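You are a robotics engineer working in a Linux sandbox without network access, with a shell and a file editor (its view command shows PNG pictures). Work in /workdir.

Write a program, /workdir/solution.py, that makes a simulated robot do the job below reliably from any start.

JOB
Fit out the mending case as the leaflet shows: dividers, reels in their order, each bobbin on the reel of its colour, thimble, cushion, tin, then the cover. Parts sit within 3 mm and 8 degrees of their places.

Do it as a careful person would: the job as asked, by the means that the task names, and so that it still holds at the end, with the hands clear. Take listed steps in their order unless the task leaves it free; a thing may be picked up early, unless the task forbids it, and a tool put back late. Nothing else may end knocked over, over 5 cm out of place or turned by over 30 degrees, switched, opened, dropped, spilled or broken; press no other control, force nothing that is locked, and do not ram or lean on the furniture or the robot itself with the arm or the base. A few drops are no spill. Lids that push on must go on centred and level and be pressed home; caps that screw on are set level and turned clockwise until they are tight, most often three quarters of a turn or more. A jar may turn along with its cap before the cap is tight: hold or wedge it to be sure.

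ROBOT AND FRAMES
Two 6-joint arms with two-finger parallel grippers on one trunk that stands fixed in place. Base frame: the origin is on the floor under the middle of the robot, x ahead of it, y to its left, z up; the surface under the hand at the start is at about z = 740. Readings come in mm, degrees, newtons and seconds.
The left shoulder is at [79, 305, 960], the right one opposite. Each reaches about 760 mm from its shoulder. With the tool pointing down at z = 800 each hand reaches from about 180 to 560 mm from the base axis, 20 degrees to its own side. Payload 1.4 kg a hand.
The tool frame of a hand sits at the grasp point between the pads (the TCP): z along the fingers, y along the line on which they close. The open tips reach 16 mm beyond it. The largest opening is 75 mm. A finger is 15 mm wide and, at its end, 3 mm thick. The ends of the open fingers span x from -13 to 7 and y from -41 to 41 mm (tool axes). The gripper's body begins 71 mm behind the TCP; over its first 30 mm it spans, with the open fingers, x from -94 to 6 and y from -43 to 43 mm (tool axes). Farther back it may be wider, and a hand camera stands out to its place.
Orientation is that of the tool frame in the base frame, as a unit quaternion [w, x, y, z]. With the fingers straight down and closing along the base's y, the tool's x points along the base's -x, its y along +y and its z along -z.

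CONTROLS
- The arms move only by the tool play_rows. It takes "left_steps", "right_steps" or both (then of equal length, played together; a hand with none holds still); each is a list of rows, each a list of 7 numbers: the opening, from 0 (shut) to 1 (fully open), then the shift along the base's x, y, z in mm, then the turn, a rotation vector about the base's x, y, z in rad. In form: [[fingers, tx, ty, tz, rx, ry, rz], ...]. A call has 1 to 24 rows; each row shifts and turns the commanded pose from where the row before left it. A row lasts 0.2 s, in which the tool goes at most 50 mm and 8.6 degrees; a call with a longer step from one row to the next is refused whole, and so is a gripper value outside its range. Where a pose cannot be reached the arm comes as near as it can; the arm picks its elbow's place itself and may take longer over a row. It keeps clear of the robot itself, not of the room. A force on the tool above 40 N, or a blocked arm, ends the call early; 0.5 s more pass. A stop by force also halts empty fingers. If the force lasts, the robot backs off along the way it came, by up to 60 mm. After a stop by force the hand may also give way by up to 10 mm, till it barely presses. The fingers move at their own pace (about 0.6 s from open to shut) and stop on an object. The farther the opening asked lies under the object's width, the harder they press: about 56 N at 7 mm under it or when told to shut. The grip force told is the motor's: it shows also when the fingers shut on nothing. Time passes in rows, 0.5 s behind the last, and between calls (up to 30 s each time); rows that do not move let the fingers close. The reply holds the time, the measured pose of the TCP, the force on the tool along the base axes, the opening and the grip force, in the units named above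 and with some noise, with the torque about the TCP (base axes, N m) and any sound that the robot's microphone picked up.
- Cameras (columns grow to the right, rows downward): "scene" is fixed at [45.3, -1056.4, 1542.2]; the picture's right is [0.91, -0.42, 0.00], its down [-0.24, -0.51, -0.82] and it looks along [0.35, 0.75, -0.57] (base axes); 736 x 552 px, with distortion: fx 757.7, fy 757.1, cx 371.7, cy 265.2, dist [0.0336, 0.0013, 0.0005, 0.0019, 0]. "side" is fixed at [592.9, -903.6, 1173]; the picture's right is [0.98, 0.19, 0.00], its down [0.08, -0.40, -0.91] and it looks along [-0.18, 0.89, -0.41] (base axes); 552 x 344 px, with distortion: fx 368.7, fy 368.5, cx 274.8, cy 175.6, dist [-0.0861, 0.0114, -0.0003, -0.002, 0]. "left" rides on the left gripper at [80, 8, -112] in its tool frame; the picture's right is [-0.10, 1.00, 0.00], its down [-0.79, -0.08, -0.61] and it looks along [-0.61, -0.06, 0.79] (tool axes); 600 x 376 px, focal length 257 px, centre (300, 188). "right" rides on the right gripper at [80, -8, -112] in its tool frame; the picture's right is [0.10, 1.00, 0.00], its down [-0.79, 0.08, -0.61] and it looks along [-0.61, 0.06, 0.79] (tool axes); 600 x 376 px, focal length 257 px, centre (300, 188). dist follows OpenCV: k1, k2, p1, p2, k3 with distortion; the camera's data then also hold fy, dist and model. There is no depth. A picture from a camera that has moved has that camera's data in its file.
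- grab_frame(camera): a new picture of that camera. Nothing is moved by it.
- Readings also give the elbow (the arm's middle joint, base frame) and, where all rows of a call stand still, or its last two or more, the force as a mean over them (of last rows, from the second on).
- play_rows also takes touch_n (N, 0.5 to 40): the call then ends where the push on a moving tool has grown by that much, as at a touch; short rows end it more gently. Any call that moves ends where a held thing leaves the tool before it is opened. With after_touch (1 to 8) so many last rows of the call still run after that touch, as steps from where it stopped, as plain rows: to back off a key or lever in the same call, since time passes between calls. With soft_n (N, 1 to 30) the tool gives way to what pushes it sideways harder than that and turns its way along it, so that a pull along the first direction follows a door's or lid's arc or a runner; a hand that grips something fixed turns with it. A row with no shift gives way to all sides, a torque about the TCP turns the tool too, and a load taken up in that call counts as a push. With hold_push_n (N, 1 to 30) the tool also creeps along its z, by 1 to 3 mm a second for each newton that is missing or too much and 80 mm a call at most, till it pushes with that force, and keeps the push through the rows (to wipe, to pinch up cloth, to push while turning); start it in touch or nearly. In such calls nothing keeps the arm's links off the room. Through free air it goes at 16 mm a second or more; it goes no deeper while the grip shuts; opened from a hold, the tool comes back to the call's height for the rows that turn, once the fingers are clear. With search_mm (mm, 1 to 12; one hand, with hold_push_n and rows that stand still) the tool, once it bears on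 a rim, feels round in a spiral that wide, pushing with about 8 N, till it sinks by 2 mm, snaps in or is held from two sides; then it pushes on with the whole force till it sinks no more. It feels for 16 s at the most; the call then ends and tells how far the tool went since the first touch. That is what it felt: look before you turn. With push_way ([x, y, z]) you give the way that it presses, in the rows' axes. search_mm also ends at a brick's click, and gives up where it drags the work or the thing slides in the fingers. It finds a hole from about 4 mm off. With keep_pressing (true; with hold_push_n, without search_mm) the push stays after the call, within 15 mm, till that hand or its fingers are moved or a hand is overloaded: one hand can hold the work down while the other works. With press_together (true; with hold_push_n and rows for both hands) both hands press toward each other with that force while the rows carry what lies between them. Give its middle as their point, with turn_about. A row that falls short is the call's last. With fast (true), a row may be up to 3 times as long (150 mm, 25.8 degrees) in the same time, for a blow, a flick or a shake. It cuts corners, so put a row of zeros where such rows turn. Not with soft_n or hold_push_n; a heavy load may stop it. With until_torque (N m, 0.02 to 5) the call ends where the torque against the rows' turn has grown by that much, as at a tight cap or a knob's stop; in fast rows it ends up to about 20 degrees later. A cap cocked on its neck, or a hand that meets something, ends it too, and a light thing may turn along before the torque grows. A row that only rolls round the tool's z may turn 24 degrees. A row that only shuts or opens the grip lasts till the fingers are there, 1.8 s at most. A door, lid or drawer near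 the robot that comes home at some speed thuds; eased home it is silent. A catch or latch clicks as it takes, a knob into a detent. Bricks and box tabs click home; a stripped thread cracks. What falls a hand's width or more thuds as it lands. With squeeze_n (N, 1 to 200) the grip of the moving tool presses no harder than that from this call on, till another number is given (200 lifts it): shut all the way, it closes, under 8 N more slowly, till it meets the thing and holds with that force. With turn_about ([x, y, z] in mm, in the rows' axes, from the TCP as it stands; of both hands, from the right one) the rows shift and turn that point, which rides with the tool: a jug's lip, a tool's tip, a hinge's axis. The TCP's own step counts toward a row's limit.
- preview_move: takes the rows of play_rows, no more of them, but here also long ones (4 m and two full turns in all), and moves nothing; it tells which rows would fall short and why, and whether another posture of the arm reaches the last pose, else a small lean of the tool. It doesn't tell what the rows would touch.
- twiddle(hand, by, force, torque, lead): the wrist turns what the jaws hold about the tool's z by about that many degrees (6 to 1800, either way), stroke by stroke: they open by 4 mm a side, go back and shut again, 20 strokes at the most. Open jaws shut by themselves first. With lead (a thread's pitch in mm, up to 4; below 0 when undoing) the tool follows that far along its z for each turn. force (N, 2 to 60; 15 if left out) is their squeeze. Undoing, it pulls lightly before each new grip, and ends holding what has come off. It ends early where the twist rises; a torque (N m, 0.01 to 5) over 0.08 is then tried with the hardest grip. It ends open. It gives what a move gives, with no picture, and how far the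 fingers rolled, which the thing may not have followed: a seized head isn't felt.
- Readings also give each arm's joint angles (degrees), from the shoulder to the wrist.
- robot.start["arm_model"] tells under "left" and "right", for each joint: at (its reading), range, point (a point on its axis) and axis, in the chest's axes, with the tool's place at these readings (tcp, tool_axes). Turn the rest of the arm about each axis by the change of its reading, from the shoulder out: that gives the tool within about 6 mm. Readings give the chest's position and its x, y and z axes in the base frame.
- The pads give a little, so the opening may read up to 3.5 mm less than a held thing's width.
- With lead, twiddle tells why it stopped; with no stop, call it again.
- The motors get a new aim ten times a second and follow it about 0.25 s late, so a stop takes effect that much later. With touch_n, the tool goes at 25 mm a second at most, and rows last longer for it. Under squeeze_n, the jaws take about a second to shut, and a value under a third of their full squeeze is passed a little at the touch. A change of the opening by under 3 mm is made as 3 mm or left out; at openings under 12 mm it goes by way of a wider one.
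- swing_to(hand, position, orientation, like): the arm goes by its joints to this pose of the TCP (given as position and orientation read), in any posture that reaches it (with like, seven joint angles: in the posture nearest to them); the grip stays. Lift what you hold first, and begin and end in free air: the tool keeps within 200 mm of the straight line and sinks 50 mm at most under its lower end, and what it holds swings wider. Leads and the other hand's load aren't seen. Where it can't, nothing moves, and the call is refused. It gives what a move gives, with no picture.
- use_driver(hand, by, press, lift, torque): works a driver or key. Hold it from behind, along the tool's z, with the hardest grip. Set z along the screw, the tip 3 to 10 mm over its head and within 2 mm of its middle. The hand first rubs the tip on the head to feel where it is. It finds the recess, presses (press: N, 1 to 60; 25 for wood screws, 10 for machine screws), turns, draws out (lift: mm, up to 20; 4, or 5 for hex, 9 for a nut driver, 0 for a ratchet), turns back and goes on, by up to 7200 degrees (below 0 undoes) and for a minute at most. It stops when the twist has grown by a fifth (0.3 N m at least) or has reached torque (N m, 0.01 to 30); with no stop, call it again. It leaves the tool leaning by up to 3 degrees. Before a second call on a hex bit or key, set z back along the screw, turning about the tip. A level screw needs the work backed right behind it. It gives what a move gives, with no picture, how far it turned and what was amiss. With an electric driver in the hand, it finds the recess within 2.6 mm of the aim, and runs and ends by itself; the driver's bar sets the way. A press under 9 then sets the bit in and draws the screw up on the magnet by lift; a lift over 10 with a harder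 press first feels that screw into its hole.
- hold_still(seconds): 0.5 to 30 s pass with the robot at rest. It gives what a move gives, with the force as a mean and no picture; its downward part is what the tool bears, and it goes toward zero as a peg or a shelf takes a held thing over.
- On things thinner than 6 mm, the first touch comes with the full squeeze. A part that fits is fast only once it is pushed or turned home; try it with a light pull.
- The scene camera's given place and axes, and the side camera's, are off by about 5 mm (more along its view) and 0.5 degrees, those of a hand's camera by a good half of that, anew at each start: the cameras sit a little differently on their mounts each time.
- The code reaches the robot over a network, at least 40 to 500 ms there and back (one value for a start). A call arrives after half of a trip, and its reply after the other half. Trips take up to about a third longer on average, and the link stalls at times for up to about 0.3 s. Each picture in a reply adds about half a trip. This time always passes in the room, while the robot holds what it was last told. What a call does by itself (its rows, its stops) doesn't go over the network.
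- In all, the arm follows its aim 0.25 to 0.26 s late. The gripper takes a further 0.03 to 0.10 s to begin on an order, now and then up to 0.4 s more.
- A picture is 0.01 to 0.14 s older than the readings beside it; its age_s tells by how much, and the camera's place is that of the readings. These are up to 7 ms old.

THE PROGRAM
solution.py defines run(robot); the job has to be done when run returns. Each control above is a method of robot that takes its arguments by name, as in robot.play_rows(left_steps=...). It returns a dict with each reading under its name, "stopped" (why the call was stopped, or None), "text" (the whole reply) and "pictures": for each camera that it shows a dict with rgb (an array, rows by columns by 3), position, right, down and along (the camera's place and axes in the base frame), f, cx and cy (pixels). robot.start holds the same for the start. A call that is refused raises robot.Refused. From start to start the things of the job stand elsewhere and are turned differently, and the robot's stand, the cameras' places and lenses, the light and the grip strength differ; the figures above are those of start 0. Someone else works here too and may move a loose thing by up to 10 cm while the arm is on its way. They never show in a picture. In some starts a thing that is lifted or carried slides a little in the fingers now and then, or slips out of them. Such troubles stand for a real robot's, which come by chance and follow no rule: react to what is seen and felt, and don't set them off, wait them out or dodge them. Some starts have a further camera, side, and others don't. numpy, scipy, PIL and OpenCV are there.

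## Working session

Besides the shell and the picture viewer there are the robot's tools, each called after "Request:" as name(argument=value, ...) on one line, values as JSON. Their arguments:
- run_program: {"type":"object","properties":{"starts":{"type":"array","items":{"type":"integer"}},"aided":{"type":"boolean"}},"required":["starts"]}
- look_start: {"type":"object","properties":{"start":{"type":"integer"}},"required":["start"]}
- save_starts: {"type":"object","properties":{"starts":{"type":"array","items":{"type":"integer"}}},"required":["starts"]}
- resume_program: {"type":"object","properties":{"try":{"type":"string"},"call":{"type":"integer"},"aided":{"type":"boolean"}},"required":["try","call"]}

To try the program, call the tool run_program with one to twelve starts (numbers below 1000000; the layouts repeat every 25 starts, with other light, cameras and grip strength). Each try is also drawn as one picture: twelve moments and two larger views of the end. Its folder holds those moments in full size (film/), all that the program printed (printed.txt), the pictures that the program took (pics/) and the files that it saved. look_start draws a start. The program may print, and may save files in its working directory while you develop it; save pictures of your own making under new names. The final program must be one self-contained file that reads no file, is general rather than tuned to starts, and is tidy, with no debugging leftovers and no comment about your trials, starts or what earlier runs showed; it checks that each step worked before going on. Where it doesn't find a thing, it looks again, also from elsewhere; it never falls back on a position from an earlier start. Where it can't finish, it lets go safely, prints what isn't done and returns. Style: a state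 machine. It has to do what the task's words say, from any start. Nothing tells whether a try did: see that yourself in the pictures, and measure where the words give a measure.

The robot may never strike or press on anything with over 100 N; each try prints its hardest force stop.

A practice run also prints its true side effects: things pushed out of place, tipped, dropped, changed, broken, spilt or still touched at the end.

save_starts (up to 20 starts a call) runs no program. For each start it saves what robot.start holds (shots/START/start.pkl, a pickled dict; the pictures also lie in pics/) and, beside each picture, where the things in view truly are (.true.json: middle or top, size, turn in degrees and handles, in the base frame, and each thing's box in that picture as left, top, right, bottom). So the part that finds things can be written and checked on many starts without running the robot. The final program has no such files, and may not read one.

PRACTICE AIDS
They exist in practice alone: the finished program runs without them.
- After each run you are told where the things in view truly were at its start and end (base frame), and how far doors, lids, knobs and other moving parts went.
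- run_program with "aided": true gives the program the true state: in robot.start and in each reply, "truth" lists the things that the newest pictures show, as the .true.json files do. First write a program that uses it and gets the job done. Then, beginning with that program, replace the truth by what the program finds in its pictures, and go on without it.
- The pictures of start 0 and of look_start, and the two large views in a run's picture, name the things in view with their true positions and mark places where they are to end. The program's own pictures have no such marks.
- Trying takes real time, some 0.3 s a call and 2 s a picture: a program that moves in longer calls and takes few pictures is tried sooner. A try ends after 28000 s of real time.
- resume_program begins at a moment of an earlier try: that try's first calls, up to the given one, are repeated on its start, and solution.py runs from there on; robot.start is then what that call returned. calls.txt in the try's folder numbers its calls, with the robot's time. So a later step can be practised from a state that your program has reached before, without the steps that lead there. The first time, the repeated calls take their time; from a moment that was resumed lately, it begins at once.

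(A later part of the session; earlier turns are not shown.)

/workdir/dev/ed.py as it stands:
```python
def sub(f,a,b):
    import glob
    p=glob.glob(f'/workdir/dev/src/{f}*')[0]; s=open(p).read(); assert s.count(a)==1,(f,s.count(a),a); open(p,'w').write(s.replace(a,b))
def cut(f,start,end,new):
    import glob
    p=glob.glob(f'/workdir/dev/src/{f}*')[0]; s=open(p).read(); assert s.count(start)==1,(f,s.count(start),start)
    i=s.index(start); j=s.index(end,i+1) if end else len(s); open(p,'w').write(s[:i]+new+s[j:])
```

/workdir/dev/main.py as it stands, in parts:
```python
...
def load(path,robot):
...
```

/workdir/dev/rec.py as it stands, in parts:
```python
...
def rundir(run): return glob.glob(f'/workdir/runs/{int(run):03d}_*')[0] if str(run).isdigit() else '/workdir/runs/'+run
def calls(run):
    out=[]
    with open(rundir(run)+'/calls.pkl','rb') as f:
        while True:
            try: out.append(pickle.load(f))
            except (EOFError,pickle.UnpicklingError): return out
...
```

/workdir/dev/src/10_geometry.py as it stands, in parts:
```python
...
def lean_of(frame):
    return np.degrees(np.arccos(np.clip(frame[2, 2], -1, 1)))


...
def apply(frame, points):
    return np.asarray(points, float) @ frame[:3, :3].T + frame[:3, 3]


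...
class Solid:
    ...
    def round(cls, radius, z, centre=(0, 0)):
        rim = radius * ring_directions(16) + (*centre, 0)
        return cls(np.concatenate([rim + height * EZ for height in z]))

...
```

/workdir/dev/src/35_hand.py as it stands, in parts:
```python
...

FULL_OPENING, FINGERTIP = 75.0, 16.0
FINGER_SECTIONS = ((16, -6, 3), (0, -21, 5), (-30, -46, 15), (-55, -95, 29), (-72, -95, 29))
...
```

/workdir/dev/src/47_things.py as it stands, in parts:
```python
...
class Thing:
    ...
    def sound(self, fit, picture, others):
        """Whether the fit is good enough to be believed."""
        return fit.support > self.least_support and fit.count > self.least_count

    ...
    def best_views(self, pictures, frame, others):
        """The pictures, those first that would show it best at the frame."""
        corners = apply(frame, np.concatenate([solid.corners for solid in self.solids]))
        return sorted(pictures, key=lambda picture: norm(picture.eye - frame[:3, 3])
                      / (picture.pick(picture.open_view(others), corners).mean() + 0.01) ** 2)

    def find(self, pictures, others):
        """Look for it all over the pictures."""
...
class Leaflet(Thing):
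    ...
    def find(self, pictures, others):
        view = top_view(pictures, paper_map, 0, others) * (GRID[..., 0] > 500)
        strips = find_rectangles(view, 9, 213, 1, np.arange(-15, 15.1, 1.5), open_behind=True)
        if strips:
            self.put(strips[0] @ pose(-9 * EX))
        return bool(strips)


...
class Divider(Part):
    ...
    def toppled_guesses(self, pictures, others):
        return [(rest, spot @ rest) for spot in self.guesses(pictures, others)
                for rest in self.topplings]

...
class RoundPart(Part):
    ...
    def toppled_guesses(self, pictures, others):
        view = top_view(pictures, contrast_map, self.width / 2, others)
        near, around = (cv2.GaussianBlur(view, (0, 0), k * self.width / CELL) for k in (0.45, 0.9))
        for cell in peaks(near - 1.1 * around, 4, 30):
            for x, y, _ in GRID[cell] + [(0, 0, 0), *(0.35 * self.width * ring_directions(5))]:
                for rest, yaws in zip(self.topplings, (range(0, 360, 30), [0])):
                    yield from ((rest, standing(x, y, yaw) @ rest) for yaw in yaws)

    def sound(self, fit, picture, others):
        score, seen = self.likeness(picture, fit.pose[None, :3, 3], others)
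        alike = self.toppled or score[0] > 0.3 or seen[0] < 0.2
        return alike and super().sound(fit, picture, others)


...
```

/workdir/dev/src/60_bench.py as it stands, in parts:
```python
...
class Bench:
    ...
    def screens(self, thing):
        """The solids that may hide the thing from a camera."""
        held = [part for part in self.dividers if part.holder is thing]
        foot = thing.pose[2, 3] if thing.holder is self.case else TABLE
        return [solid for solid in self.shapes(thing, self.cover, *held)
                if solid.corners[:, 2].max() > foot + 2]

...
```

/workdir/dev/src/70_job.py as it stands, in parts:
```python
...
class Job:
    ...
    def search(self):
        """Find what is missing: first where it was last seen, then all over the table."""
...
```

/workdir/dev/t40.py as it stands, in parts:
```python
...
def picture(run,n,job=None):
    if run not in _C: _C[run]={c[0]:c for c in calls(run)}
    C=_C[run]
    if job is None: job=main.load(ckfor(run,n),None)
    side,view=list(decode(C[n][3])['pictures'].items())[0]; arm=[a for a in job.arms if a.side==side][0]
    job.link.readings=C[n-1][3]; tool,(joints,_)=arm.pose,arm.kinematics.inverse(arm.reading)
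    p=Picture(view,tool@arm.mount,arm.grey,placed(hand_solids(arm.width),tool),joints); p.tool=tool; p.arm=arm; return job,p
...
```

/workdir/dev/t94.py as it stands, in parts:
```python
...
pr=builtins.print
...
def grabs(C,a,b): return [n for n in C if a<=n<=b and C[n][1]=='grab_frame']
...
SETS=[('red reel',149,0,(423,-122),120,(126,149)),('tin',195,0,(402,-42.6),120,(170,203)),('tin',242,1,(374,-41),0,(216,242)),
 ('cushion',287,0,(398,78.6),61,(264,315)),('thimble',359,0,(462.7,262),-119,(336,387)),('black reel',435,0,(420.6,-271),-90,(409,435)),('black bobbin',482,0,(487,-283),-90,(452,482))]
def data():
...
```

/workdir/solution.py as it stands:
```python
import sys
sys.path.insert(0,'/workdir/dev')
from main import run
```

```bash
cd /workdir/dev; cat > t98.py <<'E'
from t94 import *
import itertools,time,sys
def two(part,rest,guess,pictures,others):
    first,second,*_=part.best_views(pictures,guess,others); part.rest=rest
    f=part.fit(first,guess,others,WIDE)
    if not part.sound(f,first,others): return None
    g=part.fit(second,f.pose,others,NEAR)
    return (f.merit+g.merit)/2,f.support,g.support,part.sound(g,second,others),lean_of(rest),f.pose
def show(part,pictures,others,T):
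    part.rest=UPRIGHT; part.put(None); u=part.find(pictures,others); part.put(None)
    U=u and two(part,UPRIGHT,u.pose,pictures,others)
    Ts=[r for rest,g in part.toppled_guesses(pictures,others) if (r:=two(part,rest,g,pictures,others)) and r[3]]
    b=max(Ts,key=lambda r:r[0],default=None); mid=part.solids[0].corners.mean(0)
    fm=lambda r:f'm{r[0]:.0f} {r[1]:.2f} {r[2]:.2f} L{r[4]:.0f} d{norm((apply(r[5],mid)-apply(T,mid))[:2]):.0f}' if r else '-'
    return f'[U {u and round(u.support,2)} {fm(U)} | T {fm(b)}]'
if sys.argv[1]=='t':
  R2='042_start69'; D={c[0]:c for c in calls(R2)}; job=main.load('../runs/042_start69/ck/507_PLAN.pk',None); part=job.bench.parts[11]; T=part.pose
  ps=[t40.picture(R2,n,job)[1] for n in grabs(D,483,506)]; others=job.bench.screens(part)
  for k in range(0,len(ps),2): pr('042 black bobbin',show(part,ps[k:k+2],others,T))
  for job,part,ps in data():
    if part.name not in ('black bobbin','thimble'): continue
    others=job.bench.screens(part); T=part.pose; far=[p for p in ps if norm(p.eye-T[:3,3])>205][:6]
    for pair in list(itertools.combinations(far,2))[:9:3]: pr(part.name,round(lean_of(T)),show(part,list(pair),others,T),flush=True)
else:
  for run in sys.argv[2:]:
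    import glob,os
    ck=sorted(glob.glob(rundir(run)+'/ck/*_PLAN.pk'),key=lambda f:int(os.path.basename(f).split('_')[0]))[0]; n=int(os.path.basename(ck).split('_')[0]); job=main.load(ck,None)
    D={c[0]:c for c in calls(run) if c[0]<=n}; t40._C[run]=D; ps=[t40.picture(run,k,job)[1] for k in grabs(D,49,n)]
    for part in [job.bench.parts[k] for k in (4,7,9,11,12,13,14)]:
        T=part.pose; others=job.bench.screens(part); pair=part.best_views(ps,T,others)[:2]
        pr(run,part.name,show(part,pair,others,T),flush=True); part.rest=UPRIGHT; part.put(T)
E
(python t98.py t > /tmp/a.out 2>&1 &) ; python t98.py u 038_start83 038_start123 038_start52 > /tmp/b.out 2>&1; sleep 5; cat /tmp/a.out /tmp/b.out
```

```text
042 black bobbin [U 0.55 m1 0.53 0.80 L0 d0 | T -]
042 black bobbin [U None - | T m16 0.91 1.00 L90 d6]
042 black bobbin [U None - | T m22 0.93 1.00 L90 d6]
Traceback (most recent call last):
  File "/workdir/dev/t98.py", line 19, in <module>
    for k in range(0,len(ps),2): pr('042 black bobbin',show(part,ps[k:k+2],others,T))
                                                       ~~~~^^^^^^^^^^^^^^^^^^^^^^^^^
  File "/workdir/dev/t98.py", line 12, in show
    Ts=[r for rest,g in part.toppled_guesses(pictures,others) if (r:=two(part,rest,g,pictures,others)) and r[3]]
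                                                                     ~~~^^^^^^^^^^^^^^^^^^^^^^^^^^^^^
  File "/workdir/dev/t98.py", line 4, in two
    first,second,*_=part.best_views(pictures,guess,others); part.rest=rest
    ^^^^^^^^^^^^^^^
ValueError: not enough values to unpack (expected at least 2, got 1)
038_start83 red reel [U 0.96 m45 0.80 0.96 L0 d3 | T -]
038_start83 black reel [U 0.89 m40 0.89 0.88 L0 d0 | T -]
038_start83 blue bobbin [U 0.93 m27 0.93 0.92 L0 d4 | T m4 0.50 0.81 L90 d2]
038_start83 black bobbin [U 1.0 m19 1.00 1.00 L0 d1 | T -]
038_start83 thimble [U 1.0 m25 0.94 1.00 L0 d2 | T -]
038_start83 cushion [U 0.99 m58 0.99 0.96 L0 d0 | T -]
038_start83 tin [U 0.85 m40 0.85 0.77 L0 d0 | T -]
038_start123 red reel [U 0.84 m31 0.82 0.88 L0 d1 | T -]
038_start123 black reel [U 0.83 m33 0.85 0.85 L0 d2 | T -]
038_start123 blue bobbin [U 0.97 m37 0.97 0.95 L0 d0 | T m2 0.54 0.68 L90 d1]
038_start123 black bobbin [U 1.0 m26 1.00 1.00 L0 d0 | T m2 0.58 0.64 L90 d2]
038_start123 thimble [U 0.96 m24 0.96 1.00 L0 d1 | T -]
038_start123 cushion [U 0.95 m63 0.94 0.94 L0 d1 | T -]
038_start123 tin [U 0.84 - | T -]
038_start52 red reel [U 0.82 m23 0.84 0.72 L0 d1 | T -]
038_start52 black reel [U 0.81 m27 0.83 0.80 L0 d2 | T -]
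038_start52 blue bobbin [U 0.97 m45 0.97 0.97 L0 d1 | T -]
038_start52 black bobbin [U 1.0 m22 1.00 1.00 L0 d0 | T m1 0.58 0.50 L90 d3]
038_start52 thimble [U 1.0 m25 0.96 1.00 L0 d1 | T -]
038_start52 cushion [U 0.82 m19 0.58 0.83 L0 d1 | T m2 0.51 0.52 L180 d2]
038_start52 tin [U None - | T -]
```

```bash
cd /workdir/dev
cp -r src old/src_ctx11a; cat build.py; python build.py final; cd ..; wc solution.py; awk 'length>100{print FILENAME": "FNR}' solution.py; python -m pyflakes solution.py 2>&1 | head; python - <<'E'
import ast,re,collections
s=open('/workdir/solution.py').read(); t=ast.parse(s)
words=collections.Counter(re.findall(r'[A-Za-z_]\w*',s))
for n in ast.walk(t):
    names=[]
    if isinstance(n,(ast.FunctionDef,ast.ClassDef)): names=[n.name]
    elif isinstance(n,ast.Name) and isinstance(n.ctx,ast.Store): names=[n.id]
    elif isinstance(n,ast.Attribute) and isinstance(n.ctx,ast.Store): names=[n.attr]
    elif isinstance(n,ast.alias): names=[n.asname or n.name]
    for k in names:
        if words[k]<2: print('once:',k)
E
grep -n "#" solution.py | cut -c1-140; grep -n "open(\|pickle\|truth\b" solution.py; sed -n 1,95p dev/src/20_vision.py; cat dev/src/45_search.py
```

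```text
"""python build.py final|dev"""
import glob,sys
if sys.argv[1]=='final':
    s='\n\n'.join(open(f).read() for f in sorted(glob.glob('/workdir/dev/src/*.py')))
    open('/workdir/solution.py','w').write(s)
    print(len(s.splitlines()),'lines; long:',[i+1 for i,l in enumerate(s.splitlines()) if len(l)>100])
else:
    open('/workdir/solution.py','w').write("import sys\nsys.path.insert(0,'/workdir/dev')\nfrom main import run\n")
2204 lines; long: []
  2204  12027 104626 solution.py
python3.13: No module named pyflakes
once: wrap
once: on_plane
once: calibrate
once: pull_case
once: hand_over
once: check
once: take_out
once: recover
once: finish
once: FINGERTIP
16:# ---------------------------------------------------------------- geometry
178:# ---------------------------------------------------------------- pictures and edge fitting
180:# Mixes of red, green and blue, in units of the table's grey, that rise across an edge.
190:# Colours, as ranges of warmth, greenness and brightness.
423:# ---------------------------------------------------------------- the things, in mm
432:# The case: x along its length, y toward the spindles, z up from the table.
449:# A divider: x along its length, z up from its lower edge. The rack's origin is under the long one.
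509:# Each round part has models for when it is upright, on its side and, if that differs, on its head.
554:# ---------------------------------------------------------------- the hand, in its tool frame
597:# ---------------------------------------------------------------- kinematics and calibration
604:# What an arm's errors are expected to be and how widely they vary: the zeros of its six joints,
605:# the pose of its stand, the pose of its gripper, and five ways in which it sags.
713:# ---------------------------------------------------------------- searching the table
804:# ---------------------------------------------------------------- finding and following things
1270:# ---------------------------------------------------------------- the arms
1473:# ---------------------------------------------------------------- the bench, and plans on it
1482:# A part's way from its pose with a grip to a target, which is a seat in the case's frame, a free
1483:# spot or a pose in the air, and the state that takes it there.
1485:# The case's way over the table, with the hand on one of its walls.
1791:# ---------------------------------------------------------------- the job
1796:# Views as (swivel, tilt, distance), and the points of the table to look at as (x, y, tilt).
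1837:    # ---- states
2064:    # ---- looking
2125:    # ---- handling
# ---------------------------------------------------------------- pictures and edge fitting

# Mixes of red, green and blue, in units of the table's grey, that rise across an edge.
BRIGHT = np.array([0.4, 0.5, 0.1])
WOODY = np.array([0.9, 0.1, -0.9])
LIT_WOOD = np.array([0.9, 0.25, -0.65])
CRIMSON = np.array([0.6, -1.0, 0.2])
PALE = np.array([-0.5, 1.5, -0.3])
YELLOW = np.array([0.5, 0.4, -0.9])
PINK = np.array([0.9, -1.1, 0.3])
ANY_CHANGE = np.zeros(3)

# Colours, as ranges of warmth, greenness and brightness.
COLOURS = {
    "red": ((0.9, 9), (-9, -0.38), (-9, 9)),
    "blue": ((-9, -0.6), (-9, 9), (-9, 9)),
    "green": ((-0.5, 0.45), (0.38, 9), (-9, 9)),
    "black": ((-0.4, 0.55), (-0.2, 0.2), (-9, -0.9)),
    "pink": ((0.1, 0.75), (-0.7, -0.2), (-9, 9)),
    "yellow": ((0.45, 9), (0.13, 9), (-9, 9)),
    "wood": ((0.3, 1.7), (-0.15, 0.3), (-2, 9)),
    "white": ((-0.2, 0.25), (-0.1, 0.1), (0.22, 9)),
    "shiny": ((-0.2, 0.3), (-0.1, 0.1), (0.1, 9)),
    "steel": ((-0.15, 0.3), (-0.1, 0.1), (-1.3, -0.2)),
}


def shades(colours):
    """Warmth, greenness and brightness, each as a logarithm that is 0 on the table."""
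    red, green, blue = np.moveaxis(np.log(np.maximum(colours, 0.06)), -1, 0)
    return red - blue, green - (red + blue) / 2, (red + green + blue) / 3


class Picture:
    """A hand camera's picture, scaled so that the table is grey 1, with the camera's pose."""

    def __init__(self, data, camera, grey, hand, joints=None):
        self.raw, self.grey = data["rgb"], grey
        self.smooth = cv2.GaussianBlur(self.rgb, (0, 0), 0.6)
        self.camera, self.eye, self.to_camera = camera, camera[:3, 3], inv(camera)
        self.focal, self.centre = data["f"], np.array([data["cx"], data["cy"]]) - 0.5
        self.size = np.array(self.raw.shape[1::-1])
        self.hand, self.joints = hand, joints
        self.softness, self.faint = 0.5, 0.06

    @property
    def rgb(self):
        return self.raw / np.float32(self.grey)

    def colours(self):
        values = np.dstack(shades(self.smooth))
        around = np.clip(100 * values[::4, ::4, 2] + 40, 0, 85).astype(np.uint8)
        values[..., 2] -= cv2.resize(cv2.medianBlur(around, 25), self.size) / 100 - 0.4
        return {name: cv2.inRange(values, *np.array(ranges, float).T) > 0
                for name, ranges in COLOURS.items()}

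    def greyish(self):
        warmth, greenness, brightness = shades(cv2.GaussianBlur(self.rgb, (0, 0), 1.2))
        grey = (np.abs(warmth) < 0.3) & (np.abs(greenness) < 0.2) & (np.abs(brightness) < 0.7)
        return cv2.erode(grey.astype(np.uint8), np.ones((3, 3), np.uint8)) > 0

    def tint(self, blur):
        """How much greener than the table its greyish parts are, which shows clear plastic."""
        greyish = self.rgb * self.greyish[..., None]
        red, green, _ = cv2.split(cv2.GaussianBlur(greyish, (0, 0), blur))
        return np.log((green + 1e-3) / (red + 1e-3))

    def tinted(self):
        """The same picture with its tint for brightness, in which edges are soft and faint."""
        other = copy.copy(self)
        other.smooth, other.softness, other.faint = cv2.merge([self.tint(2.2)] * 3), 1.6, 0.002
        return other

    def project(self, points):
        local = apply(self.to_camera, points)
        return local[..., :2] / np.maximum(local[..., 2:], 1.0) * self.focal + self.centre

    def on_plane(self, pixels, z):
        flat = (np.asarray(pixels, float) - self.centre) / self.focal
        rays = np.concatenate([flat, np.ones_like(flat[..., :1])], -1) @ self.camera[:3, :3].T
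        return self.eye + rays * (z - self.eye[2]) / np.minimum(rays[..., 2:], -1e-3)

    def shows(self, points, others=(), margin=1.5):
        """Which points lie inside the picture and behind neither the hand nor the others."""
        pixels = self.project(points)
        shown = ((pixels > 2) & (pixels < self.size - 3)).all(1)
        for solid in [*self.hand, *others]:
            if shown.any():
                shown[shown] = ~solid.hides(points[shown], self.eye, margin)
        return shown

    def sample(self, pixels, image=None):
        pixels = pixels.astype(np.float32)
# ---------------------------------------------------------------- searching the table

CELL = 3.0
GRID = np.stack(np.meshgrid(np.arange(130, 990, CELL), np.arange(-690, 690, CELL), [TABLE],
                            indexing="ij"), -1)[:, :, 0]


def table_grey(picture):
    """The table's colour, from the middle of the table."""
    points = GRID[::3, ::3].reshape(-1, 3)
    points = points[(np.abs(points[:, :2] - (500, 0)) < (110, 450)).all(1)]
    pixels = picture.project(points[picture.shows(points)])
    colours = picture.sample(pixels[None, pixels[:, 1] < 140])[0]
    grey = np.ones(3)
    for tolerance in (0.3, 0.1, 0.04):
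        scaled = colours / grey
        grey = np.median(colours[np.ptp(scaled, axis=1) < tolerance * scaled.mean(1)], 0)
    return grey


def wood_map(picture):
    warmth, _, brightness = shades(picture.smooth)
    return np.clip((warmth - 0.17) / 0.1, -1, 1) * (brightness > -1.8)


def paper_map(picture):
    warmth, _, brightness = shades(picture.smooth)
    return np.clip((brightness - 0.35) / 0.1, -1, 1) * (warmth < 0.3)


def knob_map(picture):
    """How far each greyish spot is greener than the greyish ring around it is on most sides."""
    warmth, greenness, brightness = shades(cv2.GaussianBlur(picture.rgb, (0, 0), 3))
    greyish = (np.abs(warmth) < 0.35) & (np.abs(greenness) < 0.2) & (brightness > -1)
    tint = np.where(greyish, picture.tint(3), 1)
    rings = [np.roll(tint, np.round(radius * way[:2]).astype(int), (0, 1))
             for radius in (19, 26) for way in ring_directions(6)]
    return np.clip(tint - np.sort(rings, 0)[-4], -0.03, 0.07) * greyish


def contrast_map(picture):
    """How much each spot stands out from what is around it."""
    detail = norm(picture.smooth - cv2.GaussianBlur(picture.rgb, (0, 0), 3), axis=2)
    return cv2.GaussianBlur(np.minimum(detail, 0.12), (0, 0), 4)


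def top_view(pictures, image_of, height=0.0, others=()):
    """The mean of the pictures' images seen from above, at a height over the table."""
    total = np.zeros((*GRID.shape[:2], 2), np.float32)
    for picture in pictures:
        shown = picture.open_view(others)
        image = np.dstack([image_of(picture) * shown, shown]).astype(np.float32)
        pixels = picture.project(GRID + height * EZ).clip(-9, 9999).astype(np.float32)
        nearness = (300 / norm(GRID - picture.eye, axis=2, keepdims=True)) ** 2
        total += cv2.remap(image, pixels[..., 0], pixels[..., 1], cv2.INTER_LINEAR) * nearness
    return total[..., 0] / (total[..., 1] + 0.3)


def peaks(score, count, apart):
    """The grid cells with the highest scores that lie that far apart."""
    score, cells = score.copy(), []
    for _ in range(count):
        cell = np.unravel_index(np.argmax(score), score.shape)
        if score[cell] > 0:
            cells.append(cell)
            score[norm(GRID - GRID[cell], axis=2) < apart] = 0
    return cells


def find_rectangles(view, half_x, half_y, count=3, yaws=range(-90, 90, 6), open_behind=False):
    """The poses at which a top view is high within a rectangle and low around it."""
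    steps = int((np.hypot(half_x, half_y) + 30) / CELL)
    offsets = CELL * np.stack(np.mgrid[-steps:steps + 1, -steps:steps + 1], -1)
    scores = []
    for yaw in yaws:
        local = offsets @ turn(EZ, yaw)[:2, :2]
        outside = (np.abs(local) - (half_x, half_y)).max(2)
        inner, border = outside < 0, (outside > 6) & (outside < 28)
        if open_behind:
            border &= local[..., 0] < half_x
        kernel = inner / inner.sum() - 0.8 * border / border.sum()
        scores.append(cv2.filter2D(view, -1, kernel, borderType=cv2.BORDER_CONSTANT))
    scores = np.array(scores)
    return [standing(*GRID[cell][:2], yaws[np.argmax(scores[:, cell[0], cell[1]])])
            for cell in peaks(scores.max(0), count, 45)]


def either_way(frames):
    return [frame @ standing(0, 0, yaw, 0) for frame in frames for yaw in (0, 180)]
```

```bash
cd /workdir/dev; grep -n -A3 "def wrap" src/10_geometry.py; python - <<'E'
from ed import *
import re
s=open('src/10_geometry.py').read()
m=re.search(r'def wrap\(.*?\n\n\n',s,re.S); w=m.group(0); open('src/10_geometry.py','w').write(s.replace(w,''))
s=open('src/20_vision.py').read()
m=re.search(r'    def on_plane\(.*?\n\n',s,re.S); o=m.group(0); open('src/20_vision.py','w').write(s.replace(o,''))
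sub('35','FULL_OPENING, FINGERTIP = 75.0, 16.0','FULL_OPENING = 75.0')
import textwrap
open('lib.py','a').write('\n'+w+textwrap.dedent(o)+'Picture.on_plane=on_plane; FINGERTIP=16.\n')
E
python build.py final; cd ..; python -c "import solution; print('ok')"; rm -rf __pycache__; cp solution.py dev/old/solution_043.py; cat dev/src/10_geometry.py | head -90; free -m
```

```text
55:def wrap(degrees, period=360):
56-    return (degrees + period / 2) % period - period / 2
57-
58-
2195 lines; long: []
ok
# ---------------------------------------------------------------- geometry

EX, EY, EZ = np.eye(3)
TABLE = 740.0


def turn(axis, degrees):
    """The rotation about a unit axis, or a stack of them."""
    angle, cross = np.radians(degrees)[..., None, None], np.cross(np.eye(3), axis)
    return np.eye(3) + np.sin(angle) * cross + (1 - np.cos(angle)) * cross @ cross


def pose(position=(0, 0, 0), rotation=np.eye(3)):
    """A 4 x 4 pose, or a stack of them."""
    shape = np.broadcast_shapes(np.shape(position)[:-1], rotation.shape[:-2])
    matrix = np.zeros((*shape, 4, 4))
    matrix[..., :3, :3], matrix[..., :3, 3], matrix[..., 3, 3] = rotation, position, 1
    return matrix


def standing(x, y, yaw=0.0, z=TABLE):
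    return pose((x, y, z), turn(EZ, yaw))


def pointing_down(position, yaw, tilt=0.0):
    """A tool pose whose fingers point down, tilted toward the yaw; the camera lies behind."""
    return pose(position, turn(EZ, yaw) @ turn(EY, 180 - np.asarray(tilt)))


def shifted(frame, offset):
    return pose(frame[..., :3, 3] + offset, frame[..., :3, :3])


def bearing(vectors):
    return np.degrees(np.arctan2(vectors[..., 1], vectors[..., 0]))


def yaw_of(frame):
    return bearing(frame[..., :3, 0])


def lean_of(frame):
    return np.degrees(np.arccos(np.clip(frame[2, 2], -1, 1)))


def tilt_of(tools):
    """How far the fingers are tilted away from the camera's side."""
    return np.degrees(np.arcsin(-tools[..., 2, 0]))


def levelled(frame):
    return standing(*frame[:2, 3], yaw_of(frame))


def apply(frame, points):
    return np.asarray(points, float) @ frame[:3, :3].T + frame[:3, 3]


def from_twist(twist):
    """The pose for a turn (rotation vector, degrees) and a shift (mm)."""
    return pose(twist[..., 3:], Rotation.from_rotvec(twist[..., :3], degrees=True).as_matrix())


def to_twist(frame):
    angles = Rotation.from_matrix(frame[..., :3, :3]).as_rotvec(degrees=True)
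    return np.concatenate([angles, frame[..., :3, 3]], -1)


def difference(start, end):
    """The turn and the shift from one pose to another, in the base's axes."""
    rotation = end[..., :3, :3] @ np.swapaxes(start[..., :3, :3], -1, -2)
    return to_twist(pose(end[..., :3, 3] - start[..., :3, 3], rotation))


def twists_into(frame):
    """The matrix that takes small turns and shifts into the frame's own axes."""
    back, lever = frame[:3, :3].T, np.radians(np.cross(np.eye(3), frame[:3, 3])).T
    return np.block([[back, np.zeros((3, 3))], [back @ lever, back]])


def straight(start, end, count):
    """Evenly spaced poses after the start, up to the end."""
    steps = from_twist(np.outer(np.arange(1, count + 1) / count, difference(start, end)))
    return pose(start[:3, 3] + steps[:, :3, 3], steps[:, :3, :3] @ start[:3, :3])


def unit(vectors):
    return vectors / np.maximum(norm(vectors, axis=-1, keepdims=True), 1e-9)


               total        used        free      shared  buff/cache   available
Mem:            3984         444        3277          13         512        3540
Swap:              0           0           0
```

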